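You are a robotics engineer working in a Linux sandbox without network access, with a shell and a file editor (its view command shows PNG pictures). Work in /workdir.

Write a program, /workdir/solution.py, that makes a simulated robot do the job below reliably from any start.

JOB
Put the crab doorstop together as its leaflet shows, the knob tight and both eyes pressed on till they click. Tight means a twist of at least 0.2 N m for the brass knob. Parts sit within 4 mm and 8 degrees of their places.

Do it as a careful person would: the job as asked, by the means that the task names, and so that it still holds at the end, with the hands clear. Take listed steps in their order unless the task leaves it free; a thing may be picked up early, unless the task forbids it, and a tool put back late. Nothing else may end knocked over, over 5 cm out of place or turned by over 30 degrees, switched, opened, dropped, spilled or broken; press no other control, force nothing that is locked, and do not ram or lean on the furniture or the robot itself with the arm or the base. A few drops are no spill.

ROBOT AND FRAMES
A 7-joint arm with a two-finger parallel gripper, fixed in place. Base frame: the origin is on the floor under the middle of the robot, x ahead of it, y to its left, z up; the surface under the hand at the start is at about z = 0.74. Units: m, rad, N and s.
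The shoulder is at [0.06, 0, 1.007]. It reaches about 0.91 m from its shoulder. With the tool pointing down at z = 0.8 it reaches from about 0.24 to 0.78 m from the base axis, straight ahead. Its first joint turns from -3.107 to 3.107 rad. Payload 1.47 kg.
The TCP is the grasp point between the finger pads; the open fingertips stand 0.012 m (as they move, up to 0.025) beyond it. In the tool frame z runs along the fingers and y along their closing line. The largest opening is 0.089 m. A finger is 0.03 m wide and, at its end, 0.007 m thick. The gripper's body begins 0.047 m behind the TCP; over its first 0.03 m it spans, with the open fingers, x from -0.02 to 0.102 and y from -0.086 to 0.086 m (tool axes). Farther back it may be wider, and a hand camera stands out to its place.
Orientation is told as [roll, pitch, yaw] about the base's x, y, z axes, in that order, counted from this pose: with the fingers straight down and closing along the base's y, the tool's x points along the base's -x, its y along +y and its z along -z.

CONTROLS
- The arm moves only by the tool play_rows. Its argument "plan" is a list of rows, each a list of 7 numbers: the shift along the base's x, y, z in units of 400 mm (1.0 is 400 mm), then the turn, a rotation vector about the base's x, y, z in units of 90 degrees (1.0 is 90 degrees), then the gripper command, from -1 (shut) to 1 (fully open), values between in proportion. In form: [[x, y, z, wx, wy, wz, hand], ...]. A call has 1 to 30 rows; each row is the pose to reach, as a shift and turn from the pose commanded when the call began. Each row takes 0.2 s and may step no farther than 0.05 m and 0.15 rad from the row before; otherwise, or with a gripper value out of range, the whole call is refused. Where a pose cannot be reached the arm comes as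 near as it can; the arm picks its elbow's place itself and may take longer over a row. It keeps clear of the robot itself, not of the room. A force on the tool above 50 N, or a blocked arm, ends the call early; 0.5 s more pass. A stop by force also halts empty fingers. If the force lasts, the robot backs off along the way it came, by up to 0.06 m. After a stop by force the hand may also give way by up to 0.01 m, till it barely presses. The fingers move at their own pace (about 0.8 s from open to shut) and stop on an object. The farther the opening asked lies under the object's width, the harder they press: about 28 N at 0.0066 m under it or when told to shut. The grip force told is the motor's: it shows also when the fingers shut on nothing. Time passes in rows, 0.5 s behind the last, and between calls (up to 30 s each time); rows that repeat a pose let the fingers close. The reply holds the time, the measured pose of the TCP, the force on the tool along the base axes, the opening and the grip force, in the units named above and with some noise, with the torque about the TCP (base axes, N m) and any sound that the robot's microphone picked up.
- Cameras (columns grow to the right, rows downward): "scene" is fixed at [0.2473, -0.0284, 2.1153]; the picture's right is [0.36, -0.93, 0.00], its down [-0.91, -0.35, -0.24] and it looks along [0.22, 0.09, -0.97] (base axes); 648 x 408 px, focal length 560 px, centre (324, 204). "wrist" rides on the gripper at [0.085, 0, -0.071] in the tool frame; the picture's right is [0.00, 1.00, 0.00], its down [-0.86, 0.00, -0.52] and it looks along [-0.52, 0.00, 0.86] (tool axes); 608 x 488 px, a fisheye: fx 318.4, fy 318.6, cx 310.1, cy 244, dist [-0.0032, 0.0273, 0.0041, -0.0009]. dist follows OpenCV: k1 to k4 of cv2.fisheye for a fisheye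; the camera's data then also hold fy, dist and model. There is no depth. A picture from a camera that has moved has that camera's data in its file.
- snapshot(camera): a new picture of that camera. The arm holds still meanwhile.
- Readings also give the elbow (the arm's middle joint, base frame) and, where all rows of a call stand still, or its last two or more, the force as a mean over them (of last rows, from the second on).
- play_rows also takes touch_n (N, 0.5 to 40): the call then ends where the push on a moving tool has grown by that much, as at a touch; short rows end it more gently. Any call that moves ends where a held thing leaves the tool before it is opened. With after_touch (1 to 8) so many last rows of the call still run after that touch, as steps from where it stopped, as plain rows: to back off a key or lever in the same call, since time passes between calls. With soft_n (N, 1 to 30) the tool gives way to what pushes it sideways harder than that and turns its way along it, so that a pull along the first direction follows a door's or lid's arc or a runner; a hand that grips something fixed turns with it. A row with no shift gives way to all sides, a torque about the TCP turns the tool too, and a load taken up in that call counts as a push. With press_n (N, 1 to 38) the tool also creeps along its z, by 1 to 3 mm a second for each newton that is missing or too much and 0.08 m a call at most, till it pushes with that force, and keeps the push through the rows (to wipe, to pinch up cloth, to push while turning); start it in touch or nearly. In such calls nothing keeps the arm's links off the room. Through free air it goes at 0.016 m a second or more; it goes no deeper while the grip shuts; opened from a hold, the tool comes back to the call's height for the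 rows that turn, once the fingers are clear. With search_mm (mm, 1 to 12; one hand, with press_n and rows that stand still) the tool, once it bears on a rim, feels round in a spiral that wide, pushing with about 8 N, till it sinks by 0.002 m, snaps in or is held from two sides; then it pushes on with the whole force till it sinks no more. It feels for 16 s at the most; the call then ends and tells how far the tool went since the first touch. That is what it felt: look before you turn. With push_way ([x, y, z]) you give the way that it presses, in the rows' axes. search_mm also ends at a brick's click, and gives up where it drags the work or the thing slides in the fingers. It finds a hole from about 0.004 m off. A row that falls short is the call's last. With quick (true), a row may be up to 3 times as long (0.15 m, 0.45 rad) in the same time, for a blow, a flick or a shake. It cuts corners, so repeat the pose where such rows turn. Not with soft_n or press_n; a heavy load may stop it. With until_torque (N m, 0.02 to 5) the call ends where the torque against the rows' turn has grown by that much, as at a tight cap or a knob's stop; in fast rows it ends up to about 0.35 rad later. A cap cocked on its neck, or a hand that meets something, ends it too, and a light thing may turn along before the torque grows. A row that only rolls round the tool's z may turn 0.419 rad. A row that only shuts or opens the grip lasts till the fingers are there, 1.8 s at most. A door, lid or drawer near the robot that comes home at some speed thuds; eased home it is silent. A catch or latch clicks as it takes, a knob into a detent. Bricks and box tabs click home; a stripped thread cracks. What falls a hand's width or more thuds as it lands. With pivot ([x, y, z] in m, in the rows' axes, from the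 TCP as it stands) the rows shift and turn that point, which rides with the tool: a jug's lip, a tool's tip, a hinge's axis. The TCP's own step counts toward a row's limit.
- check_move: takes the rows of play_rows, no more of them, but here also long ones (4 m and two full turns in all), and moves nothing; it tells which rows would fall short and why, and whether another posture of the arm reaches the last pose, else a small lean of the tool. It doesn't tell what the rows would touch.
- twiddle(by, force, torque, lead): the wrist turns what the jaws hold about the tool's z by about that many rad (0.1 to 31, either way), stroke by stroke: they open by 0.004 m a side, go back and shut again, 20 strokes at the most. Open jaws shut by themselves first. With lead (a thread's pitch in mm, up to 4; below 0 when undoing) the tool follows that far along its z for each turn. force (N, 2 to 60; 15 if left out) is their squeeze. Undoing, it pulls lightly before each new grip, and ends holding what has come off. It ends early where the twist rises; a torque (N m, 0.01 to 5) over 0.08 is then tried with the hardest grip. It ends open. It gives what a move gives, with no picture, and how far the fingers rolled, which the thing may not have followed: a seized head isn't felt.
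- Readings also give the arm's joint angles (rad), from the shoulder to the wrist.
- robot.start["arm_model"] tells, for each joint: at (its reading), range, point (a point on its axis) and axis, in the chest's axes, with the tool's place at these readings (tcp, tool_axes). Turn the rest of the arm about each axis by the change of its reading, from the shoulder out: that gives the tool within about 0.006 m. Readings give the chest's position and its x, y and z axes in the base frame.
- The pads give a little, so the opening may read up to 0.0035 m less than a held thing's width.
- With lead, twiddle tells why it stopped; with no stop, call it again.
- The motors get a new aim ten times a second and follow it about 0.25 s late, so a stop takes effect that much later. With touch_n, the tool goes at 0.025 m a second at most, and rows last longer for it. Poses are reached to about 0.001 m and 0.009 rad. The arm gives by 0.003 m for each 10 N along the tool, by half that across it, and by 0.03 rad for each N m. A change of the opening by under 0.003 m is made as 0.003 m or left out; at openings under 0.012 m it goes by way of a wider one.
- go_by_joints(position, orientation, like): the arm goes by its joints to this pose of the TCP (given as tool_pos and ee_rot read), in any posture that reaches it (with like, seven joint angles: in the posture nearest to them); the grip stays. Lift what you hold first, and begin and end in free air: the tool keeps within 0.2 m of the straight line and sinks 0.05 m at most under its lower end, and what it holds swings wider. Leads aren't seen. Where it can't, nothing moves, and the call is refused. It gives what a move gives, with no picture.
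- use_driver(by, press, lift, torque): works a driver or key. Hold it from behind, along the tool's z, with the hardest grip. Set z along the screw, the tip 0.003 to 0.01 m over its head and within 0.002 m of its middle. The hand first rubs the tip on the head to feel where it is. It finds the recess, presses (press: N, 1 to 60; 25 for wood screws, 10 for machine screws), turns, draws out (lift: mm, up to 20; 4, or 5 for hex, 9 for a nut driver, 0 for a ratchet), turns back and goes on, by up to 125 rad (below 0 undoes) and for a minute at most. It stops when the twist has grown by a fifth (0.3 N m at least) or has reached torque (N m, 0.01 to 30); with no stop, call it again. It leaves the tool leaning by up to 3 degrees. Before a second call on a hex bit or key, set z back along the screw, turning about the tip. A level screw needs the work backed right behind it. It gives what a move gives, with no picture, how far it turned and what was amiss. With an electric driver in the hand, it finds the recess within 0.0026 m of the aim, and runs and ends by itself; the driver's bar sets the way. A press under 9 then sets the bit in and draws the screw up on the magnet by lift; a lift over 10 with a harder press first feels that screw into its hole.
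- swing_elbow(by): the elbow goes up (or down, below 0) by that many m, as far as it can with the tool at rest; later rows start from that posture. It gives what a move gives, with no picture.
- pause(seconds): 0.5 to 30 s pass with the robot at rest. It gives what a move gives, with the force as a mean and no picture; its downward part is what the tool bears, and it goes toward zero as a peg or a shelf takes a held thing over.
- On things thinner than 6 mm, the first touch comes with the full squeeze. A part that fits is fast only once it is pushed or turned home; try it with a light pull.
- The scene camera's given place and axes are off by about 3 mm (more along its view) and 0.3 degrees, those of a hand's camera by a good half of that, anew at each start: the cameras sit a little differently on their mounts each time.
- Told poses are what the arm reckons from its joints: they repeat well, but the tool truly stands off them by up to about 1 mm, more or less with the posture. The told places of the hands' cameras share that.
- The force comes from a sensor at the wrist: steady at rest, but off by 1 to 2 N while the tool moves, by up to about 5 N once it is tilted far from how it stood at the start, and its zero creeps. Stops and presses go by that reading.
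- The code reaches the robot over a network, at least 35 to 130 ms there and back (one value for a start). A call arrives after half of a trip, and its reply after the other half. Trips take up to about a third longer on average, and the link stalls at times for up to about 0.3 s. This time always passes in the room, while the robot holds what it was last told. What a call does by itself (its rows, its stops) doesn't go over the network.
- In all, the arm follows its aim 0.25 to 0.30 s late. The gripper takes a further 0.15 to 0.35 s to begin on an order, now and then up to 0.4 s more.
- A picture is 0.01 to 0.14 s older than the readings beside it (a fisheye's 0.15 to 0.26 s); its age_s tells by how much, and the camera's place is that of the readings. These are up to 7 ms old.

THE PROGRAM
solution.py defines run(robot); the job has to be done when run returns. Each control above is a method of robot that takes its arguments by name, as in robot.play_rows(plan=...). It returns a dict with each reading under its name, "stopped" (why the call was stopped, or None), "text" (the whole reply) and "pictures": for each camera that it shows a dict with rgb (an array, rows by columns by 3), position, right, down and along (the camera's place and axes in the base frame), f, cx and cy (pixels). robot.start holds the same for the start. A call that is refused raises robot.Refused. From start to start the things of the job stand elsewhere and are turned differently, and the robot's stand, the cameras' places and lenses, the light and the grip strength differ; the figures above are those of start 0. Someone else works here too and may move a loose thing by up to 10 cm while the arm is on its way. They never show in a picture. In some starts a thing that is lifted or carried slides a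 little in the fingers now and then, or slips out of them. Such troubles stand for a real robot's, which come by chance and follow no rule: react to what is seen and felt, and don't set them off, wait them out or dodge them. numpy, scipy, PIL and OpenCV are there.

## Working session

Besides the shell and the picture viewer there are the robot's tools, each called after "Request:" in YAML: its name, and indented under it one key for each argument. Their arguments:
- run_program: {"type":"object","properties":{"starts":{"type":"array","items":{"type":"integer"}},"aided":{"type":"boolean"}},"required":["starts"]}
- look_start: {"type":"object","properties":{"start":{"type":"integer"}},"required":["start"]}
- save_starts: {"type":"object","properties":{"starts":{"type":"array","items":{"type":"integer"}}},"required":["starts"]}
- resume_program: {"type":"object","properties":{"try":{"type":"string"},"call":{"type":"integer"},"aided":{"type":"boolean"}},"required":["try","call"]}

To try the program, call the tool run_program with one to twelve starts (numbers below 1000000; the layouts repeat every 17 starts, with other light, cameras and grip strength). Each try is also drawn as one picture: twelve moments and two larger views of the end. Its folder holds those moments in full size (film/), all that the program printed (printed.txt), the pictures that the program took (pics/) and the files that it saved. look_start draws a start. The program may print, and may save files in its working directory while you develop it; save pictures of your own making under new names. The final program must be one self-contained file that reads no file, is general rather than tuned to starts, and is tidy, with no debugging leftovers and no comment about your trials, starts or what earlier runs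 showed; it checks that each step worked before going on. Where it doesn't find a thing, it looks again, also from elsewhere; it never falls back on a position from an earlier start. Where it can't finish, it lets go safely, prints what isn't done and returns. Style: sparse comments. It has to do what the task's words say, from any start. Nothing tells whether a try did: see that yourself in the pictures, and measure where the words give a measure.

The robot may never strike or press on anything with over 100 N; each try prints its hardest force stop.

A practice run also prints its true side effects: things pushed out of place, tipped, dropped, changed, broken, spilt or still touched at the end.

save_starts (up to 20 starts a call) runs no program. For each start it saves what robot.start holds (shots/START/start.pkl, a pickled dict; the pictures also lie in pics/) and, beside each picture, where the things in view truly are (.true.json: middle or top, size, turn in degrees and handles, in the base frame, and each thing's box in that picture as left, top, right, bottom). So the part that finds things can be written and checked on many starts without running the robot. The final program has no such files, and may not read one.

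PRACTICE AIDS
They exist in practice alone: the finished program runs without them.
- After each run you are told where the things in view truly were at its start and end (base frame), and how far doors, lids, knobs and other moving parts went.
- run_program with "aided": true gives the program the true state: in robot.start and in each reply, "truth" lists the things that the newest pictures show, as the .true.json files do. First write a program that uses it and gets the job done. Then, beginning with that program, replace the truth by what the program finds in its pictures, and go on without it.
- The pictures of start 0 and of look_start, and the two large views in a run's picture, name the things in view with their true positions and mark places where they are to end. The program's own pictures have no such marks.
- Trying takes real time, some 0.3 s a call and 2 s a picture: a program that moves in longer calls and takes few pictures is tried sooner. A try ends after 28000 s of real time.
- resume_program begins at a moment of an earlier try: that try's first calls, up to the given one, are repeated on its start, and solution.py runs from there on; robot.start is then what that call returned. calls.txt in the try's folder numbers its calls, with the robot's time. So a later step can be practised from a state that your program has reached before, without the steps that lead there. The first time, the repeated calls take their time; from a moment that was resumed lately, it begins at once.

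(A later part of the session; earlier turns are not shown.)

```bash
cd /workdir; cat src/b_see.py
```

```text
# ---------------------------------------------------------------- seeing

# log(red / green) and log(blue / green), less those of the table's wood
COLOURS = {'wood': (0.03, -0.05), 'belly': (-0.145, 0.17), 'paper': (-0.22, 0.36), 'shell': (-0.32, -0.15),
           'knob': (0.07, -0.75), 'leg': (-0.62, 0.75), 'paddle': (0.42, -0.55), 'pincer': (0.8, 0.17),
           'teal': (-0.8, 0.2), 'eye': (9, 9)}
LABEL = {name: k for k, name in enumerate(COLOURS)}
LOOKS_AS_BIG_AS = {'leg': 1500, 'paddle': 1800, 'pincer': 2500, 'shell': 14000, 'knob': 800, 'eye': 280}
GRIPPER_ROW = 432


def log_colour(rgb):
    level = np.log(cv2.GaussianBlur(rgb.astype(np.float32), (0, 0), 0.8) + 6)
    return np.dstack([level[..., 0] - level[..., 1], level[..., 2] - level[..., 1], level[..., 1]])


class View:
    """One picture of the wrist camera."""

    def __init__(self, picture, gap, wood, mount_error):
        self.rgb = picture['rgb']
        self.told = np.eye(4)
        axes = np.array([picture['right'], picture['down'], picture['along']], float).T
        self.told[:3, :3] = Rotation.from_matrix(axes).as_matrix()
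        self.told[:3, 3] = np.array(picture['position']) * 1000 - (0, 0, TABLE)
        self.frame = self.told @ mount_error
        self.tool = self.told @ inv(CAMERA_MOUNT)
        self.fingers = hand(self.tool, gap)[0]
        self.load = []
        self.focal = np.array([picture['f'], picture['fy']])
        self.centre = np.array([picture['cx'], picture['cy']])
        self.bend = np.r_[picture['dist'][::-1], 1]
        self.size = np.array(self.rgb.shape[1::-1])
        colour = log_colour(self.rgb)
        chroma = colour[..., :2] - wood
        self.labels = np.argmin([((chroma - c) ** 2).sum(-1) for c in np.float32(list(COLOURS.values()))], 0)
        woody = colour[..., 2][self.labels == LABEL['wood']]
        level = np.percentile(woody if woody.size > 2000 else colour[..., 2], 70)
        dark = level - colour[..., 2]
        grey = np.isin(self.labels, (LABEL['belly'], LABEL['paper']))
        self.labels[(grey & (dark > 0.6)) | ((self.labels == LABEL['wood']) & (dark > 0.8))] = LABEL['eye']
        self.image = cv2.GaussianBlur(self.rgb.astype(np.float32), (0, 0), 0.6) * np.float32(110 / np.exp(level))

    @property
    def eye(self):
        return self.frame[:3, 3]

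    def project(self, points):
        local = (points - self.eye) @ self.frame[:3, :3]
        side = np.hypot(local[..., 0], local[..., 1]) + 1e-9
        angle = np.arctan2(side, local[..., 2])
        return local[..., :2] * (angle * np.polyval(self.bend, angle ** 2) / side)[..., None] * self.focal + self.centre

    def unproject(self, pixels, height):
        flat = (np.asarray(pixels, float) - self.centre) / self.focal
        angle = radius = norm(flat, axis=-1, keepdims=True) + 1e-9
        for _ in range(8):
            angle = radius / np.polyval(self.bend, angle ** 2)
        ray = np.concatenate([flat * np.sin(angle) / radius, np.cos(angle)], -1) @ self.frame[:3, :3].T
        return self.eye + ray * (height - self.eye[2]) / np.minimum(ray[..., 2:], -1e-3)

    def within(self, pixels, border=4):
        return ((pixels > border).all(-1) & (pixels[..., 0] < self.size[0] - 1 - border)
                & (pixels[..., 1] < GRIPPER_ROW) & (norm(pixels - self.centre, axis=-1) < 340))

    def lookup(self, layer, pixels):
        index = np.clip(pixels.round().astype(int), 0, self.size - 1)
        return layer[index[..., 1], index[..., 0]]

    def silhouette(self, things, origin=(0, 0), size=None):
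        mask = np.zeros((self.size if size is None else size)[::-1], np.uint8)
        for thing in things:
            for corners in [thing.shape.cloud] if thing.kind == 'leaflet' else thing.shape.corners:
                pixels = np.int32((self.project(moved(thing.pose, corners)) - origin) * 8)
                cv2.fillConvexPoly(mask, cv2.convexHull(pixels), 1, shift=3)
        return mask

    def hidden(self, points, things, margin):
        hidden = np.zeros(len(points), bool)
        rays = points - self.eye
        length = norm(rays, axis=1)
        for thing in things:
            to_middle = thing.middle - self.eye
            along = np.clip(rays @ to_middle / length ** 2, 0, 1)
            near = ~hidden & (norm(rays * along[:, None] - to_middle, axis=1) < thing.shape.radius + 2)
            if near.any():
                back = inv(thing.pose)
                hidden[near] = thing.shape.hides(moved(back, points[near]), moved(back, self.eye), margin)
        return hidden

    def edges(self, thing, others):
        """The ends of the thing's edges that show here, in its own frame."""
        shape = thing.shape
        sight = moved(inv(thing.pose), self.eye) - shape.ends.mean(1)
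        facing = (shape.faces @ (sight / norm(sight, axis=1)[:, None])[..., None])[..., 0]
        ends = shape.ends[np.where(shape.smooth, facing.prod(1) < 0,
                                   (facing.max(1) > 0.05) & (abs(facing).min(1) > 0.06))]
        pixels = self.project(moved(thing.pose, ends))
        ends = ends[self.within(pixels).all(1) & (norm(pixels[:, 0] - pixels[:, 1], axis=1) > 1.5)]
        probes = moved(thing.pose, np.array([[0.8, 0.2], [0.2, 0.8]]) @ ends).reshape(-1, 3)
        hidden = self.hidden(probes, [thing], -0.2) | self.hidden(probes, [self.fingers, *others], 0.6)
        return ends[~hidden.reshape(-1, 2).any(1)]

    def across(self, ends):
        """Unit normals and lengths of edges, in the picture."""
        pixels = self.project(ends)
        way = pixels[:, 1] - pixels[:, 0]
        length = norm(way, axis=1) + 1e-9
        return way[:, ::-1] * (-1, 1) / length[:, None], length

    def measure(self, ends, reach):
        """Where the picture has each edge, within reach pixels: point, normal, weight, offset."""
        normal, length = self.across(ends)
        t = np.linspace(0.15, 0.85, 5)
        pixels = self.project(np.c_[1 - t, t] @ ends)
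        steps = np.arange(-reach - 1, reach + 1.01, 0.25)
        grid = np.float32(pixels[:, :, None] + normal[:, None, None] * steps[:, None]).reshape(-1, len(steps), 2)
        profile = cv2.remap(self.image, grid, None, cv2.INTER_CUBIC, borderMode=cv2.BORDER_REPLICATE)
        profile = profile.reshape(len(ends), len(t), -1, 3).mean(1)
        slope, steps = norm(profile[:, 4:] - profile[:, :-4], axis=2), steps[3:-3]
        before, here, after = slope[:, :-2], slope[:, 1:-1], slope[:, 2:]
        merit = ((here > before) & (here >= after)) * here * np.exp(-0.5 * (steps / (0.8 * reach)) ** 2)
        best = np.arange(len(ends)), merit.argmax(1)
        a, b, c = before[best], here[best], after[best]
        found = merit[best] > 2
        offset = steps[best[1]] + found * 0.125 * (a - c) / np.minimum(a - 2 * b + c, -1e-6)
        weight = found * np.sqrt(np.minimum(length, 12) / 12) * b / (b + 8)
        return pixels[:, 2] + normal * offset[:, None], normal, weight, np.where(found & (b > 3), offset, 99)

    def structure(self):
        dx, dy = (cv2.Sobel(self.image, cv2.CV_32F, k, 1 - k) / 8 for k in (1, 0))
        return cv2.GaussianBlur(np.dstack([(dx * dx).sum(2), (dx * dy).sum(2), (dy * dy).sum(2)]), (0, 0), 1.3)

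    def shows(self, thing, others):
        """The share of the thing's edges that are there, and of its outline that has its colour."""
        ends = self.edges(thing, others)
        if len(ends) < 6:
            return 0.0, 0.0
        edges = np.mean(abs(self.measure(moved(thing.pose, ends), 2)[3]) < 1.1)
        inside = np.argwhere(cv2.erode(self.silhouette([thing])[:GRIPPER_ROW], np.ones((3, 3))))[:, ::-1]
        inside = inside[::len(inside) // 300 + 1]
        inside = inside[~self.hidden(self.unproject(inside, thing.middle[2]), [self.fingers, *others], 1)]
        colour = np.mean(self.lookup(self.labels, inside) == LABEL.get(thing.kind, 0)) if len(inside) else 0.0
        return float(edges), float(colour)


def fit(views, thing, others, place, spread, reaches, guess=None):
    """Least squares on edges. place(x) gives the thing's pose in each view; spread is x's prior."""
    x = np.zeros(len(spread)) if guess is None else guess
    for reach in reaches:
        seen = []
        for k, (view, frame) in enumerate(zip(views, place(x))):
            ends = view.edges(thing.at(frame), others)
            if len(ends):
                seen.append((k, ends.mean(1), *view.measure(moved(frame, ends), reach)[:3]))
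        if not seen:
            break

        def errors(y):
            frames = place(y)
            return np.concatenate([((views[k].project(moved(frames[k], points)) - pixels) * normal).sum(1) * weight
                                   for k, points, pixels, normal, weight in seen]) / 0.25

        error = errors(x)
        slope = np.array([(errors(x + step) - error) / 0.01 for step in np.eye(len(x)) * 0.01]).T
        change = np.zeros(len(x))
        for _ in range(8):
            trust = 1 / (1 + ((error + slope @ change) / max(1, reach / 2)) ** 2)
            change = -np.linalg.solve((slope.T * trust) @ slope + np.diag(spread ** -2.0),
                                      (slope.T * trust) @ error + x / spread ** 2)
        x = x + change
    return x


def search(view, thing, others, about, spread):
    """The offset, in the frame about, that brings the thing's edges best onto the picture's."""
    ends = moved(thing.pose, view.edges(thing, others))
    best = np.zeros((1, 6))
    if len(ends) < 6:
        return best[0]
    ends = ends[::len(ends) // 120 + 1]
    nx, ny = view.across(ends)[0].T
    points = moved(inv(about), ends.mean(1))
    draws = np.random.default_rng(0).normal(size=(1500, 6))
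    for scale in (1, 0.3, 0.1):
        offsets = np.vstack([best, np.resize(best, draws.shape) + draws * spread * scale])
        frames = about @ poses(offsets)
        pixels = view.project(points @ frames[:, :3, :3].transpose(0, 2, 1) + frames[:, None, :3, 3])
        xx, xy, yy = np.moveaxis(view.lookup(view.structure, pixels), -1, 0)
        across = np.maximum(xx * nx ** 2 + 2 * xy * nx * ny + yy * ny ** 2, 0)
        strength = np.maximum(np.sqrt(across) - np.sqrt(np.maximum(xx + yy - across, 0)), 0)
        merit = (strength / (strength + 4)).mean(1) - 0.004 * ((offsets / spread) ** 2).sum(1)
        best = offsets[np.argsort(-merit)[:10]]
    return best[0]


def locate(view, thing, others, spread, about=None):
    """The thing, at the pose near its present one that matches the picture."""
    spread = np.array(spread, float)
    if about is None:
        about = pose(*thing.middle, rz=heading(thing.pose))
    local = inv(about) @ thing.pose

    def place(x):
        return [about @ pose(*x) @ local]

    guess = search(view, thing, others, about, spread)
    return thing.at(place(fit([view], thing, others, place, spread, (4, 2.5, 1.5, 1.5), guess))[0])


def recognise(view, thing, others, spreads, about=None):
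    """The thing as this picture has it, sought ever more widely; None if it is not there."""
    merit, best = 0.5, None
    for spread in spreads:
        found = locate(view, thing, others, spread, about)
        edges, colour = view.shows(found, others)
        if colour > 0.35 and edges > merit + 0.08:
            merit, best = edges, found
        if merit > 0.75:
            break
    return best


def match(view, mask, thing, pixel, reach):
    """Slides the thing's silhouette over a mask, about a pixel: the best score and its pose."""
    frame = pose(*(view.unproject(pixel, thing.middle[2]) - thing.middle)) @ thing.pose
    thing = thing.at(frame)
    outline = view.project(moved(frame, np.vstack(thing.shape.corners)))
    origin = np.floor(outline.min(0)).astype(int) - 6
    size = np.ceil(outline.max(0)).astype(int) + 7 - origin
    inner = view.silhouette([thing], origin, size)
    border = cv2.dilate(inner, np.ones((9, 9))) - cv2.dilate(inner, np.ones((3, 3)))
    template = np.float32(inner / inner.sum() - 0.7 * border / border.sum())
    shift = np.float32([[1, 0, reach - origin[0]], [0, 1, reach - origin[1]]])
    scores = cv2.matchTemplate(cv2.warpAffine(mask, shift, tuple(size + 2 * reach)), template, cv2.TM_CCORR)
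    _, score, _, corner = cv2.minMaxLoc(scores)
    pixel = pixel + np.array(corner) - reach
    return score, pixel, pose(*(view.unproject(pixel, thing.middle[2]) - thing.middle)) @ frame


def spot(view, kind, rests, others):
    """Every thing of this kind in a picture from above, in one of these resting poses, with its score."""
    covered = cv2.dilate(view.silhouette([view.fingers, *view.load]), np.ones((13, 13)))
    covered |= view.silhouette([t for t in others if t.kind in (kind, 'leaflet') or kind == 'eye'])
    mask = np.float32((view.labels == LABEL[kind]) & (covered == 0))
    mask[GRIPPER_ROW:] = 0
    shape = shape_of(kind)
    guesses = [Thing(kind, pose(rz=yaw) @ rest) for rest in rests
               for yaw in ([0] if kind in ROUND and tilt(rest) % 180 < 1 else range(0, 360, 10))]
    left = cv2.morphologyEx(np.uint8(mask), cv2.MORPH_OPEN, np.ones((4, 4)))
    found = []
    for _ in range(25):
        count, blobs, stats, centres = cv2.connectedComponentsWithStats(left)
        if count < 2:
            break
        k = 1 + stats[1:, cv2.CC_STAT_AREA].argmax()
        blob, pixel = blobs == k, centres[k]
        left[blob] = 0
        where = view.unproject(pixel, 15)
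        radius = shape.radius * view.focal[0] / norm(where - view.eye)
        if not on_bench(where) or not 0.06 < blob.sum() / radius ** 2 < 4:
            continue
        for reach in (0.5, 0.15):
            tried = sorted((match(view, mask, guess, pixel, int(reach * radius) + 2) for guess in guesses),
                           key=lambda result: -result[0])
            pixel = tried[0][1]
        rivals = []
        for score, _, frame in tried:
            if score > max(0.45, tried[0][0] - 0.2) and all(apart(frame, r)[1] > 60 for _, r in rivals):
                rivals.append((score, frame))
        ranked = []
        for score, frame in rivals[:3]:
            thing = locate(view, Thing(kind, frame), others, (2.5, 2.5, 0.01, 0.01, 0.01, 4))
            edges, colour = view.shows(thing, others)
            ranked.append((min(edges, colour + 0.2) + 0.3 * score, thing))
        merit, thing = max(ranked, key=lambda result: result[0], default=(0, None))
        if merit > 0.82:
            found.append((merit, thing))
            taken = cv2.dilate(view.silhouette([thing]), np.ones((5, 5))) > 0
            mask[taken] = 0
            left[taken] = 0
            if (blob & taken).any():
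                left[blob & ~taken] = 1
    return found


def evidence(view, kind, others):
    """Per pixel: 1 where the kind's colour is not accounted for, -1 where it cannot be, else near 0."""
    alike = view.silhouette([t for t in others if t.kind in (kind, 'leaflet')])
    layer = np.where(view.labels == LABEL[kind], 1.0 - cv2.dilate(alike, np.ones((3, 3))),
                     0.7 * view.silhouette([t for t in others if t.kind != 'board']) - 1)
    blind = cv2.dilate(view.silhouette([view.fingers, *view.load]), np.ones((13, 13))) > 0
    blind |= ~view.within(np.dstack(np.meshgrid(*map(np.arange, view.size))))
    return np.float32(np.where(blind, 0, layer))


def patches(view, kind, others):
    """Where a picture has unaccounted patches of the kind's colour: place and share of a part's size."""
    mask = cv2.morphologyEx(np.uint8(evidence(view, kind, others) > 0.5), cv2.MORPH_OPEN, np.ones((4, 4)))
    _, _, stats, centres = cv2.connectedComponentsWithStats(mask)
    for area, pixel in zip(stats[1:, cv2.CC_STAT_AREA], centres[1:]):
        place = view.unproject(pixel, 15)
        size = area * (norm(place - view.eye) / view.focal[0]) ** 2 / LOOKS_AS_BIG_AS[kind]
        if on_bench(place) and 0.15 < size < 4:
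            yield place, size


def seek(views, kind, near, others):
    """A part that lies about in any way, from several pictures of it, with the merit of the match."""
    layers = [cv2.GaussianBlur(evidence(view, kind, others), (0, 0), 1.2) for view in views]
    shape, rng = shape_of(kind), np.random.default_rng(0)

    def support(points):
        return np.mean([view.lookup(layer, view.project(points)) for view, layer in zip(views, layers)], 0)

    def score(frames):
        placed = points @ frames[:, :3, :3].transpose(0, 2, 1) + frames[:, None, :3, 3]
        return support(placed).mean(1) + 0.05 * np.minimum(placed[..., 2].min(1) + 1, 0)

    reach = shape.radius + 16
    room = np.mgrid[-reach:reach:3, -reach:reach:3, 2:80:3].reshape(3, -1).T + (*near[:2], 0)
    room = room[support(room) > 0.6]
    if len(room) < 10:
        return 0, None
    points = shape.middle + rng.uniform(-1, 1, (60000, 3)) * np.ptp(shape.cloud, axis=0) / 2
    points = points[abs(shape.distance(points) + 1.2) < 0.7][:120]
    centre = points.mean(0)
    resting = np.array([pose(rz=yaw) @ rest for rest in RESTS[kind] for yaw in range(0, 360, 10)])
    tumbled = poses(np.c_[np.zeros((4000, 3)), Rotation.random(4000, 0).as_rotvec() / DEG])
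    ranked = []
    for frames, free, bonus in ((resting, np.array([1, 1, 0, 0, 0, 1]), 0.12), (tumbled, np.ones(6), 0)):
        frames[:, :3, 3] += (room.mean(0) - frames[:, :3, :3] @ centre - frames[:, :3, 3]) * free[:3]
        frames = frames[np.argsort(-score(frames))[:40]]
        for scale in (6, 6, 4, 4, 3, 3, 2, 2, 1, 1):
            steps = np.vstack([np.zeros(6), rng.normal(size=(40, 6))]) * free * scale * (1, 1, 1, 2, 2, 2)
            trials = np.array([nudged(frame, centre, steps) for frame in frames])
            frames = trials[np.arange(len(frames)), score(trials.reshape(-1, 4, 4)).reshape(len(frames), -1).argmax(1)]
        rivals = []
        for frame in frames[np.argsort(-score(frames))]:
            if len(rivals) < 5 and all(unlike(kind, frame, rival) for rival in rivals):
                rivals.append(frame)
        for frame in rivals:
            def place(x):
                return [nudged(frame, centre, x[None])[0]] * len(views)

            x = fit(views, Thing(kind, frame), others, place, free * (3, 3, 3, 6, 6, 6) + 0.01, (5, 4, 2.5, 1.5, 1.5))
            thing = Thing(kind, place(x)[0])
            edges = np.median([view.shows(thing, others)[0] for view in views])
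            filled = np.mean(thing.distance(room) < 3)
            ranked.append((edges + 0.5 * filled + 0.5 * score(thing.pose[None])[0] + bonus, thing))
    return max(ranked, key=lambda result: result[0])


def on_bench(point):
    return 250 < point[0] < 950 and -400 < point[1] < 560


def find_leaflet(views):
    """The leaflet's stand, from the line where paper meets wood."""
    points = []
    for view in views:
        paper = cv2.morphologyEx(np.uint8(view.labels == LABEL['paper']), cv2.MORPH_OPEN, np.ones((5, 5)))
        rim = cv2.dilate(paper, np.ones((3, 3))) > paper
        rim &= cv2.dilate(np.uint8(view.labels == LABEL['wood']), np.ones((7, 7))) > 0
        pixels = np.argwhere(rim)[:, ::-1]
        points.append(view.unproject(pixels[view.within(pixels)], 0))
    points = np.vstack(points)
    points = points[(abs(points[:, 0] - 800) < 300) & (abs(points[:, 1]) < 450)]
    best = np.zeros((0, 3)), None
    for yaw in np.arange(-40, 40, 0.5):
        local = moved(pose(rz=-yaw), points)
        counts, stops = np.histogram(local[:, 0], np.arange(300, 1300, 1.5))
        line = local[abs(local[:, 0] - stops[np.convolve(counts, np.ones(3), 'same').argmax()] - 0.75) < 2.5]
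        if len(line) > len(best[0]):
            best = line, yaw
    line, yaw = best
    if len(line) < 150:
        return None
    return Thing('leaflet', pose(rz=yaw) @ pose(np.median(line[:, 0]), np.percentile(line[:, 1], (2, 98)).mean()))


def find_boards(limbs, views, others):
    """The peg boards under these limbs. Where end pins are empty, the board's own edges decide."""
    boards = []
    limbs = [limb for limb in limbs if tilt(limb.pose) < 5 and abs(limb.pose[2, 3] - RAIL) < 2]
    while limbs:
        hubs = moved(inv(limbs[0].pose), [limb.pose[:3, 3] for limb in limbs])
        row = (abs(hubs[:, 0]) < 6 + 0.15 * abs(hubs[:, 1])) & (abs(hubs[:, 1]) < 4.4 * PIN_PITCH)
        group = [limb for limb, inside in zip(limbs, row) if inside]
        limbs = [limb for limb, inside in zip(limbs, row) if not inside]
        pins = (hubs[row, 1] / PIN_PITCH).round()
        hubs = np.array([limb.pose[:3, 3] for limb in group])
        way = np.mean([limb.pose[:3, 0] for limb in group], 0) + 0.3 * np.cross((pins - pins.mean()) @ hubs, (0, 0, 1)) / 35
        frame = pose(*hubs.mean(0)[:2], rz=math.atan2(way[1], way[0]) / DEG)
        options = [Thing('board', frame @ pose(y=(middle - pins.mean()) * PIN_PITCH))
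                   for middle in np.arange(pins.max() - 2, pins.min() + 3)]
        view = min(views, key=lambda v: norm(v.eye - frame[:3, 3]))
        boards += sorted(options, key=lambda board: -view.shows(board, others)[0])[:1]
    return boards


def calibrate(views, belly):
    """The error of the camera's mounting, and the belly's pose, from views all round the belly."""
    def place(x):
        frame = belly.pose @ pose(x[6], x[7], rz=x[8])
        return [view.frame @ inv(view.told @ pose(*x[:6])) @ pose(*slack) @ frame
                for view, slack in zip(views, x[9:].reshape(-1, 3))]

    def errors(x):
        now = [view.project(moved(frame, marks)) for view, frame in zip(views, place(x))]
        return np.r_[np.ravel(now) - np.ravel(pixels), x / spread]

    spread = np.r_[2, 2, 3, 0.3, 0.3, 0.3, 5, 5, 3, np.full(3 * len(views), 0.3)]
    marks = ring(80, 56, PLATE, 8)
    pixels = [view.project(moved(locate(view, belly, [], (4, 4, 2, 0.2, 0.2, 2)).pose, marks)) for view in views]
    x = least_squares(errors, np.zeros(len(spread)), loss='soft_l1').x
    x = fit(views, belly, [], place, spread, (4, 3, 2, 1.5, 1.5), x)
    return pose(*x[:6]), belly.pose @ pose(x[6], x[7], rz=x[8])
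```

```bash
cd /workdir; cat src/c_arm.py
```

```text
# ---------------------------------------------------------------- moving

SHOULDER = np.array([60.0, 0.0, 267.0])


def bearing(frame):
    return math.atan2(frame[1, 3], frame[0, 3] - SHOULDER[0]) / DEG


def unpack(tool):
    """Position, swing away from the vertical and yaw, unwrapped as the last joint needs it."""
    axis = np.cross((0, 0, -1), tool[:3, 2])
    swing = axis / (norm(axis) + 1e-12) * math.atan2(norm(axis), -tool[2, 2]) / DEG
    yaw = heading(pose(0, 0, 0, *-swing) @ tool @ FINGERS_DOWN)
    return np.r_[tool[:3, 3], swing[:2], bearing(tool) + (yaw - bearing(tool)) % 360]


def pack(state):
    return pose(*state[:5]) @ pose(rz=state[5]) @ FINGERS_DOWN


def between(start, end, step=45.0):
    """Tool poses from start to end, a row apart."""
    a, b = unpack(start), unpack(end)
    count = math.ceil(max(norm((b - a)[:3]) / step, (norm((b - a)[3:5]) + abs(b - a)[5]) / 8, 1))
    return [pack(state) for state in np.linspace(a, b, count + 1)[1:]]


def stretch(tool):
    """How far the wrist is from the shoulder; the straight arm spans 649."""
    wrist = moved(inv(tool), SHOULDER) + (0, 0, 247)
    return math.hypot(norm(wrist[:2]) - 76, wrist[2])


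def in_reach(tool):
    return (230 < stretch(tool) < 640 and stretch(raised(tool, 55)) < 645
            and 12 < unpack(tool)[5] - bearing(tool) < 348)


def drawn_in(tool):
    """The pose, moved towards the robot as far as the arm's length calls for."""
    while stretch(tool) > 645.5:
        tool = pose(*moved(pose(rz=bearing(tool)), (-1, 0, 0))) @ tool
    return tool


class Arm:
    def __init__(self, robot):
        self.robot = robot
        self.opening = FULL_OPENING
        self.sounds = ''
        self.note(robot.start, True)

    def note(self, reading, rebase):
        """Takes in a reply. With rebase, later moves count from the measured pose."""
        self.reading = reading
        self.sounds += str(reading.get('heard', ''))
        self.gap = reading['finger_gap'] * 1000
        self.tool = np.eye(4)
        self.tool[:3, :3] = Rotation.from_euler('xyz', reading['ee_rot']).as_matrix() @ FINGERS_DOWN[:3, :3]
        self.tool[:3, 3] = np.array(reading['tool_pos']) * 1000 - (0, 0, TABLE)
        if rebase:
            self.aim = self.tool

    def unfold(self):
        self.note(self.robot.go_by_joints(position=[0.45, 0.0, 1.0], orientation=[0.0, 0.0, math.pi],
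                                          like=[0, -0.3, 0, 1.9, 0, 1.3, 0]), True)

    def rest(self, seconds):
        self.note(self.robot.pause(seconds=seconds), True)

    def play(self, frames, **options):
        """Goes through these tool poses; tells whether it was stopped on the way."""
        for k in range(0, len(frames), 21):
            rows = frames[k:k + 21]
            plan = [[*(row[:3, 3] - self.aim[:3, 3]) / 400,
                     *Rotation.from_matrix(row[:3, :3] @ self.aim[:3, :3].T).as_rotvec() / (90 * DEG),
                     2 * self.opening / FULL_OPENING - 1] for row in rows]
            reading = self.robot.play_rows(plan=np.array(plan).tolist(), **options)
            self.aim = rows[-1]
            stopped = bool(reading['stopped']) or 'out of reach' in reading['text']
            self.note(reading, stopped)
            if stopped:
                return True
        return False

    def follow(self, frames):
        if self.play(frames):
            raise Trouble(f"the arm stopped: {self.reading['stopped'] or 'out of reach'}")

    def move(self, tool, step=45.0):
        self.follow(between(self.aim, tool, step))

    def steer(self, tool):
        """Moves, then corrects what the arm falls short by."""
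        for _ in range(3):
            self.aim = self.tool
            self.follow(between(self.aim, tool, 15) + [tool])
            distance, angle = apart(self.tool, tool)
            if distance < 0.35 and angle < 0.35:
                break
        self.aim = self.tool

    def feel(self, tool, force, step=1.5):
        """Moves slowly; tells whether it met this force."""
        return self.play(between(self.aim, tool, step) + [tool], touch_n=force)

    def grip(self, opening):
        self.opening = min(opening, FULL_OPENING)
        self.play([self.aim] * 2)

    def press(self, force):
        """Pushes straight down, yielding sideways so that nothing jams."""
        self.play([self.aim] * 12, press_n=force, soft_n=1, push_way=[0, 0, -1])
        self.aim = self.tool

    def twist(self, angle, torque):
        """Screws what is between the fingers; tells whether it reached the torque."""
        self.note(self.robot.twiddle(by=angle, lead=math.copysign(THREAD_PITCH, angle), torque=torque), True)
        self.opening = self.gap
        return 'rose to the torque' in self.reading['text']
```

```bash
cd /workdir; cat src/d_job.py
```

```text
# ---------------------------------------------------------------- grips

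STEPS = LIMB_SEATS + [('shell', SHELL_SEAT), ('knob', KNOB_SEAT)] + [('eye', seat) for seat in EYE_SEATS]
ORDER = ['leg', 'paddle', 'pincer', 'shell', 'knob', 'eye']
NAMES = {'leg': 'walking leg', 'paddle': 'swimming paddle', 'pincer': 'pincer', 'shell': 'carapace',
         'knob': 'brass knob', 'eye': 'eye', 'belly': 'belly'}
# How far above its seat a part first meets its peg, stud or pin, and how high it may come to rest on it.
ENTRY = {'leg': 13, 'paddle': 13, 'pincer': 13, 'shell': 40, 'knob': 15, 'eye': 8}
LANDING = {'leg': 2, 'paddle': 2, 'pincer': 2, 'shell': 2, 'knob': 10, 'eye': 4.5}
KNOB_TORQUE = 0.3

# How widely a pose is sought: x, y, z and the three turns.
ON_TABLE = [(2.5, 2.5, 0.3, 0.1, 0.1, 2), (5, 5, 4, 3, 6, 5)]
IN_HAND = [(1, 0.5, 0.5, 0.2, 0.2, 0.4), (5, 0.5, 5, 0.4, 8, 0.4), (8, 0.5, 8, 0.4, 20, 0.4)]
ON_SEAT = [(1, 1, 1, 1.5, 1.5, 2), (4, 4, 5, 5, 5, 5)]
CRAB = [(1.5, 1.5, 0.4, 0.01, 0.01, 1), (6, 6, 0.4, 0.01, 0.01, 5)]


class Grip:
    """The hand round a point of a part, the lowest fingertip corner at a given height."""

    def __init__(self, point, floor, width, room, yaw, lean):
        self.width, self.opening, self.lean = width, width + room, lean
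        depth, sin, cos = point[2] - floor, abs(math.sin(lean * DEG)), math.cos(lean * DEG)
        inset = min(15, depth / (2 * sin + 1e-9))
        back = (depth - inset * sin) / cos
        self.pose = (pose(*point, rz=yaw) @ FINGERS_DOWN @ pose(ry=lean)
                     @ pose(np.sign(lean) * (15 - inset), 0, back - fingertip(width)))


@functools.cache
def grips(kind):
    """Ways to take an upright part, in its own frame, the best first."""
    if kind in LIMBS:
        return [Grip((34, 0, 12), 1, LIMBS[kind][0], 9, 0, lean) for lean in (0, -4, -7, -10, 8, 16, 24)]
    if kind == 'belly':
        return [Grip((0, 0, 60), 47, 8, 14, yaw, 0) for yaw in (270, 180, 0)]
    if kind == 'shell':
        return [Grip((0, 0, 21), 12.5, width, 12, yaw, lean) for lean in (0, 7, 14, 21, 28, 35)
                for yaw, width in ((0, 38), (180, 38), (270, 52), (90, 52))]
    point, floor, width, room = ((0, 0, 14), 4.5, 31, 12) if kind == 'knob' else ((0, 0, 17), 3, 15.5, 9)
    return [Grip(point, floor, width, room, 180 + yaw, lean) for lean in (0, 7, 14, 21, 28, 35, 42)
            for yaw in sorted(range(-150, 151, 30), key=abs)]


def lookout(x, y, z=335.0):
    """The tool pose that puts the camera here, looking straight down."""
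    return pose(x, y, z, rz=-90) @ pose(rx=180) @ inv(CAMERA_MOUNT)


LOOKOUTS = [lookout(586, y) for y in (-200, 40, 280)]
MORE_LOOKOUTS = [lookout(*place) for place in ((680, -230, 290), (480, -120, 300), (480, 130, 300),
                                               (560, 380, 300), (680, 240, 290), (690, 0, 300))]


# ---------------------------------------------------------------- the job

class Job:
    def __init__(self, robot):
        self.arm = Arm(robot)
        self.wood = None
        self.mount_error = np.eye(4)
        self.belly = self.belly_home = self.leaflet = None
        self.held = self.in_hand = self.hold = None
        self.parts, self.boards, self.overview = [], [], []

    def things(self, *without):
        every = [self.belly, self.leaflet, *self.boards, *self.parts]
        return [t for t in every if t and t is not self.held and t not in without]

    def loose(self):
        return [part for part in self.parts if part.seat is None and part is not self.held]

    def fitted(self):
        return [part for part in self.parts if part.seat is not None]

    def open_steps(self):
        return [(kind, seat) for kind, seat in STEPS if not any(part.seat is seat for part in self.parts)]

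    # ------------------------------------------------------------ looking

    def look(self, tool=None):
        if tool is not None:
            self.travel(tool)
        self.arm.rest(0.8)
        picture = self.arm.robot.snapshot(camera='wrist')['pictures']['wrist']
        if self.wood is None:
            self.wood = np.median(log_colour(picture['rgb'])[60:290, 150:460, :2], (0, 1))
        view = View(picture, self.arm.gap, self.wood, self.mount_error)
        if self.held:
            view.load = [self.held.at(view.tool @ self.in_hand)]
        return view

    def begin(self):
        """Finds the belly, calibrates the camera on it and finds the parts."""
        views = []
        for tool in LOOKOUTS + MORE_LOOKOUTS:
            views.append(self.look(tool))
            if len(views) >= len(LOOKOUTS):
                self.leaflet = find_leaflet(views)
                bellies = [hit for view in views for hit in spot(view, 'belly', [pose()], self.things())]
                if bellies:
                    break
        else:
            raise Trouble('the belly is nowhere to be seen')
        belly = max(bellies, key=lambda hit: hit[0])[1]
        x, y = belly.pose[:2, 3]
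        close = [self.look(pose(x, y, 112, rz=yaw) @ pose(40) @ FINGERS_DOWN) for yaw in (70, 180, 290)]
        error, belly.pose = calibrate(views + close, belly)
        for view in views + close:
            view.frame = view.told @ error
        if any(view.shows(belly, [])[0] < 0.6 for view in close):
            raise Trouble('the belly has moved')
        self.mount_error, self.belly, self.belly_home = error, belly, belly.pose
        self.find_parts(views)

    def survey(self):
        views = [self.look(tool) for tool in LOOKOUTS]
        self.leaflet = find_leaflet(views) or self.leaflet
        self.find_crab(views)
        self.find_parts(views)

    def find_crab(self, views):
        view = min(views, key=lambda view: norm(view.eye - self.belly.middle))
        anchor = self.anchor()
        try:
            self.track_crab(view)
        except Trouble:
            hits = [hit for view in views for hit in spot(view, anchor.kind, [pose(z=anchor.pose[2, 3])], [])]
            if not hits:
                raise
            self.put_crab(max(hits, key=lambda hit: hit[0])[1].pose @ inv(anchor.pose))
            view = min(views, key=lambda view: norm(view.eye - self.belly.middle))
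        for part in self.fitted():
            edges, colour = view.shows(part, self.things(part) + view.load)
            if 0 < edges < 0.5 and colour < 0.3:
                self.parts.remove(part)

    def find_parts(self, views):
        first = not self.overview
        known, self.parts = self.loose(), [part for part in self.parts if part not in self.loose()]
        for part in known:
            view = min(views, key=lambda view: norm(view.eye - part.middle))
            others = [t for t in known if t is not part] + self.things() + view.load
            found = locate(view, part, others, (1, 1, 0.01, 0.01, 0.01, 0.5))
            edges, colour = view.shows(found, others)
            if edges > 0.7 and colour > 0.5:
                self.parts.append(part)
        spare = list(MORE_LOOKOUTS)
        fresh = views
        while True:
            for kind in ORDER:
                usual = [pose(z=RAIL if kind in LIMBS else 0)]
                if first:
                    self.find_kind(kind, fresh, usual)
                self.find_kind(kind, fresh, RESTS[kind] + usual * (kind in LIMBS))
            if len(self.parts) == len(STEPS) or not spare:
                break
            fresh = [self.look(spare.pop(0))]
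            views = views + fresh
        self.overview = [(view, (view.labels == LABEL['wood']) | (cv2.dilate(view.silhouette(
            self.things(self.leaflet, *self.boards)), np.ones((9, 9))) > 0)) for view in views]
        boards = find_boards([p for p in self.loose() if p.kind in LIMBS], views, self.parts)
        self.boards += [board for board in boards if clearance([board], self.boards) > 0]

    def find_kind(self, kind, views, rests):
        missing = sum(k == kind for k, _ in STEPS) - sum(part.kind == kind for part in self.parts)
        if not missing:
            return
        hits = [(merit - norm(thing.middle - view.eye) / 2000, thing)
                for view in views for merit, thing in spot(view, kind, rests, self.things(*self.boards))]
        for _, thing in sorted(hits, key=lambda hit: -hit[0]):
            twin = any(norm(thing.middle - part.middle) < 10 for part in self.things())
            if missing and not twin and clearance([thing], self.things(*self.boards)) > -3:
                self.parts.append(thing)
                missing -= 1

    def anchor(self):
        """The part by which the crab is best seen."""
        return next((part for part in self.fitted() if part.kind == 'shell'), self.belly)

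    def put_crab(self, change):
        for part in [self.belly, *self.fitted()]:
            part.pose = change @ part.pose

    def track_crab(self, view):
        anchor = self.anchor()
        height = SHELL_SEAT[2, 3] * (anchor is not self.belly)
        found = recognise(view, anchor.at(raised(levelled(anchor.pose), height)), self.things(anchor) + view.load, CRAB)
        if not found:
            raise Trouble('the crab is not where it was')
        self.put_crab(found.pose @ inv(anchor.pose))

    def track_held(self, view):
        """Measures how the part sits in the fingers."""
        self.check_hold()
        found = recognise(view, view.load[0], [], IN_HAND, view.tool @ pose(z=10))
        if not found:
            raise Trouble(f'the {NAMES[self.held.kind]} cannot be made out in the fingers')
        self.held.pose, self.in_hand, view.load = found.pose, inv(view.tool) @ found.pose, [found]

    # ------------------------------------------------------------ handling

    def check_hold(self):
        if self.arm.gap < 3:
            raise Trouble(f'the {NAMES[self.held.kind]} has slipped from the fingers')

    def moving(self, tool):
        """The hand and its load with the tool at this pose."""
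        if self.held:
            return hand(tool, self.hold.width) + [self.held.at(tool @ self.in_hand)]
        return hand(tool, self.arm.opening)

    def travel(self, tool):
        """Up, across and down."""
        start = self.arm.aim
        for height in (125, 150, 180, 220, 260):
            top = [raised(end, max(0, height - end[2, 3])) for end in (start, tool)]
            across = between(*top)
            if all(clearance(self.moving(row), self.things(), 8) >= 8 for row in across):
                break
        up = between(start, top[0], 30) if top[0][2, 3] > start[2, 3] else []
        down = between(top[1], tool, 30) if top[1][2, 3] > tool[2, 3] else []
        self.arm.follow([drawn_in(row) for row in up + across + down])

    def fits(self, part, frame, grip):
        """Whether the hand gets at the part, standing at this pose, with this grip."""
        tool = frame @ grip.pose
        if not in_reach(tool):
            return False
        others = self.things(part)
        fingers, body = hand(tool, grip.opening)
        return clearance([fingers], others, 0.5) >= 0.5 and clearance([body], others, 5) >= 5

    def pick(self, part, grip):
        name = NAMES[part.kind]
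        self.arm.opening = grip.opening
        clear = 55 if part.kind in LIMBS else 42
        view = self.look(raised(part.pose @ grip.pose, clear))
        found = recognise(view, part, self.things(part), ON_TABLE[:1 if part.kind in ROUND else 2])
        if not found:
            raise Trouble(f'the {name} is not where it was')
        part.pose = found.pose
        tool = part.pose @ grip.pose
        self.arm.steer(raised(tool, clear - 6))
        if self.arm.feel(tool, 6, 5):
            raise Trouble(f'the fingers met something at the {name}')
        self.arm.grip(0)
        if abs(self.arm.gap - grip.width) > 2.5:
            self.arm.grip(grip.opening)
            raise Trouble(f'the fingers did not get the {name}')
        self.held, self.hold = part, grip
        self.in_hand = inv(self.arm.tool) @ part.pose
        self.in_hand[1, 3] = inv(grip.pose)[1, 3]

    def let_go(self):
        self.held.pose = self.arm.tool @ self.in_hand
        self.arm.grip(self.hold.opening)
        self.held = None
        self.arm.move(raised(self.arm.aim, 40), 15)

    def set_down(self, frame):
        """Stands the held part on the table."""
        view = self.look(raised(frame @ inv(self.in_hand), 25))
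        self.check_hold()
        with contextlib.suppress(Trouble):
            self.track_held(view)
        if self.held.kind in ROUND:
            frame = frame @ pose(rz=heading(inv(frame) @ self.held.pose))
        tool = frame @ inv(self.in_hand)
        self.arm.feel(raised(tool, -1.5), 4, 3)
        self.let_go()

    # ------------------------------------------------------------ making room

    def footprint(self, frame):
        """Per open limb seat, with the belly at this pose: the limb there and the hand that brings it."""
        return [(kind, [Thing(kind, frame @ seat), *hand(frame @ seat @ grips(kind)[0].pose, 23)])
                for kind, seat in self.open_steps() if kind in LIMBS]

    def room(self, frame, thing):
        """The gap between a thing and what is still to be built on the belly at this pose."""
        stage = ORDER.index(thing.kind) if thing.kind in LIMBS else len(ORDER)
        built = [t for kind, group in self.footprint(frame) if ORDER.index(kind) <= stage for t in group]
        return clearance(built + [self.belly.at(frame)], [thing], 10)

    def best_belly_place(self):
        fixed = [t for t in self.things(self.belly) if t.kind not in ('shell', *ROUND)]
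        movable = [t for t in self.loose() if t not in fixed]
        shifts = sorted(itertools.product(range(-45, 46, 5), repeat=2), key=norm)
        best = math.inf, None
        for shift in shifts:
            frame = pose(*shift) @ self.belly.pose
            cost = any(shift) * 0.7 + norm(shift) / 40
            if cost < best[0] and (not any(shift) or apart(frame, self.belly_home)[0] < 43):
                cost += sum(2 * max(0, 5 - self.room(frame, t)) for t in fixed)
                if cost < best[0]:
                    cost += sum(self.room(frame, t) < 5 for t in movable)
                    best = min(best, (cost, frame), key=lambda option: option[0])
        return best[1]

    def bare(self, thing):
        """Whether the last survey showed bare table under a thing and round it."""
        spots = np.vstack([thing.cloud[::5] * (1, 1, 0) + step for step in ring(18, 18, 0, 6)])
        good = np.zeros(len(spots), bool)
        for view, accounted in self.overview:
            pixels = view.project(spots)
            good |= view.within(pixels) & view.lookup(accounted, pixels)
        return good.all()

    def free_place(self, part, ways, belly):
        """The nearest free place from which the part can go on, and one of these grips that gets it there."""
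        others = self.things(part)
        steps = sorted(itertools.product(range(-360, 361, 12), repeat=2), key=norm)
        turns = (0, 180 - heading(part.pose)) if part.kind in LIMBS else (0,)
        onward = self.seat_grips(part)
        for step, turn in itertools.product(steps, turns):
            there = part.at(pose(*part.pose[:2, 3] + step, rz=heading(part.pose) + turn) @ RESTS[part.kind][0])
            if (380 < there.middle[0] and on_bench(there.middle) and clearance([there], others, 12) >= 12
                    and self.bare(there) and self.room(belly, there) >= 10
                    and any(self.fits(part, there.pose, grip) for grip in onward)):
                for grip in ways:
                    if self.fits(part, there.pose, grip):
                        return there.pose, grip
        raise Trouble(f'there is no free place for the {NAMES[part.kind]}')

    def shift(self, part, belly):
        ways = [grip for grip in grips(part.kind) if self.fits(part, part.pose, grip)]
        if not ways:
            raise Trouble(f'the hand cannot get at the {NAMES[part.kind]}')
        frame, grip = self.free_place(part, ways, belly)
        self.pick(part, grip)
        self.set_down(frame)

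    def slide_belly(self, frame):
        self.pick(self.belly, next(g for g in grips('belly') if self.fits(self.belly, self.belly.pose, g)))
        self.arm.move(pose(*(frame - self.belly.pose)[:2, 3]) @ self.arm.aim, 4)
        self.let_go()
        self.track_crab(self.look())

    def make_room(self):
        frame = self.belly.pose if self.fitted() else self.best_belly_place()
        for part in self.loose():
            if part.kind not in LIMBS and self.room(frame, part) < 5:
                self.shift(part, frame)
        if apart(frame, self.belly.pose)[0] > 1:
            self.slide_belly(frame)

    # ------------------------------------------------------------ assembling

    def goal(self, kind, seat, grip):
        """Where a part has to go; a round one turned so that the camera is behind it."""
        frame = self.belly.pose @ seat
        if kind == 'eye' and self.anchor() is not self.belly:
            frame = self.anchor().pose @ inv(SHELL_SEAT) @ seat
        if kind in ROUND:
            frame = frame @ pose(rz=-90 - heading(grip.pose @ FINGERS_DOWN))
        return frame

    def seat_grips(self, part, seats=None):
        """The grips with which the part can be put on one of its open seats."""
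        seats = seats or [seat for kind, seat in self.open_steps() if kind == part.kind]
        return [grip for grip in grips(part.kind) if not (part.kind == 'knob' and grip.lean)
                and any(self.fits(part, self.goal(part.kind, seat, grip), grip) for seat in seats)]

    def take(self, kind):
        """Picks up the part that has the fewest seats within reach, and tells its seat."""
        parts = [part for part in self.loose() if part.kind == kind]
        if not parts:
            raise Trouble(f'no {NAMES[kind]} is to be seen')
        seats = [(seat, self.seat_grips(parts[0], [seat])) for k, seat in self.open_steps() if k == kind]
        plans = []
        for part in parts:
            ways = [grip for grip in grips(kind) if tilt(part.pose) < 30 and self.fits(part, part.pose, grip)]
            options = [(seat, grip) for seat, onward in seats for grip in [g for g in ways if g in onward][:1]]
            plans += [((len(options), abs(grip.lean), norm(part.middle - (self.belly.pose @ seat)[:3, 3])), part, seat, grip)
                      for seat, grip in options]
        if not plans:
            self.shift(parts[0], self.belly.pose)
            return self.take(kind)
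        _, part, seat, grip = min(plans, key=lambda plan: plan[0])
        self.pick(part, grip)
        return seat

    def lower(self, seat):
        """Lowers the held part onto its seat; tells how far above the seat it came to rest."""
        kind = self.held.kind
        view = self.look(raised(self.goal(kind, seat, self.hold), ENTRY[kind] + 16) @ inv(self.in_hand))
        self.track_held(view)
        if kind != 'shell':
            self.track_crab(view)
        elif np.median([view.shows(limb, view.load)[1] for limb in self.fitted()]) < 0.3:
            raise Trouble('the crab is not where it was')
        goal = self.goal(kind, seat, self.hold)
        if kind in ROUND:
            goal = goal @ pose(rz=heading(inv(goal) @ self.held.pose))
        tool = goal @ inv(self.in_hand)
        self.arm.steer(raised(tool, ENTRY[kind] + 3))
        self.arm.sounds = ''
        self.arm.feel(raised(tool, -1.5), 5)
        self.check_hold()
        return (self.arm.tool @ self.in_hand)[2, 3] - goal[2, 3]

    def tighten(self):
        """Screws the knob down till it is tight on the carapace."""
        start = self.arm.tool[2, 3]
        tight = self.arm.twist(31, KNOB_TORQUE) or self.arm.twist(20, KNOB_TORQUE)
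        if not tight or start - self.arm.tool[2, 3] < 4:
            self.arm.twist(-31, 1)
            self.arm.grip(0)
            raise Trouble('the brass knob does not run on its thread')

    def press_home(self):
        for force in (14, 22, 30, 38):
            if 'snap' not in self.arm.sounds:
                self.arm.press(force)
        self.arm.press(1)
        if 'snap' not in self.arm.sounds.rpartition('pop')[2]:
            raise Trouble('the eye does not click')

    def confirm(self, part, seat):
        found = recognise(self.look(), part, self.things(part), ON_SEAT)
        error = inv(self.belly.pose @ seat) @ found.pose if found else None
        if not found or norm(error[:3, 3]) > 3.5 or tilt(error) > 6 or (part.kind not in ROUND and abs(heading(error)) > 6):
            raise Trouble(f'the {NAMES[part.kind]} is not seated')
        part.pose, part.seat = found.pose, seat

    def mount(self, kind):
        self.make_room()
        seat = self.take(kind)
        part = self.held
        for _ in range(3):
            if self.lower(seat) < LANDING[kind]:
                break
            self.arm.move(raised(self.arm.aim, 16), 8)
        else:
            raise Trouble(f'the {NAMES[kind]} does not go on')
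        if kind == 'knob':
            self.tighten()
        if kind == 'eye':
            self.press_home()
        self.let_go()
        if kind in ROUND:
            part.pose = self.goal(kind, seat, self.hold)
        self.confirm(part, seat)

    def withdraw(self):
        """Straight up from whatever the hand is at; a part that has got away is struck off."""
        self.arm.rest(0.5)
        if self.held and (self.arm.gap < 3 or self.held is self.belly):
            if self.held in self.parts:
                self.parts.remove(self.held)
            self.held = None
            self.arm.grip(max(self.arm.gap + 10, 20))
        if self.arm.aim[2, 3] < 150:
            self.arm.play([drawn_in(row) for row in between(self.arm.aim, raised(self.arm.aim, 150 - self.arm.aim[2, 3]), 15)])
        if not self.held:
            self.arm.grip(FULL_OPENING)

    def recover(self):
        self.withdraw()
        if not self.belly:
            return self.begin()
        self.survey()
        if self.held:
            self.set_down(self.free_place(self.held, [self.hold], self.belly.pose)[0])

    def assemble(self):
        self.arm.unfold()
        troubles, fresh = [], False
        while len(troubles) < 6:
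            try:
                if not fresh:
                    self.recover()
                    fresh = True
                if not self.open_steps():
                    return
                self.mount(self.open_steps()[0][0])
                troubles, fresh = [], bool(self.open_steps())
            except Trouble as trouble:
                troubles.append(trouble)
                fresh = False
        raise troubles[-1]


def run(robot):
    job = Job(robot)
    try:
        job.assemble()
        print('The crab doorstop is together.')
    except (Trouble, robot.Refused) as trouble:
        print(f'Stopped: {trouble}. Not fitted:', ', '.join(NAMES[kind] for kind, _ in job.open_steps()))
```

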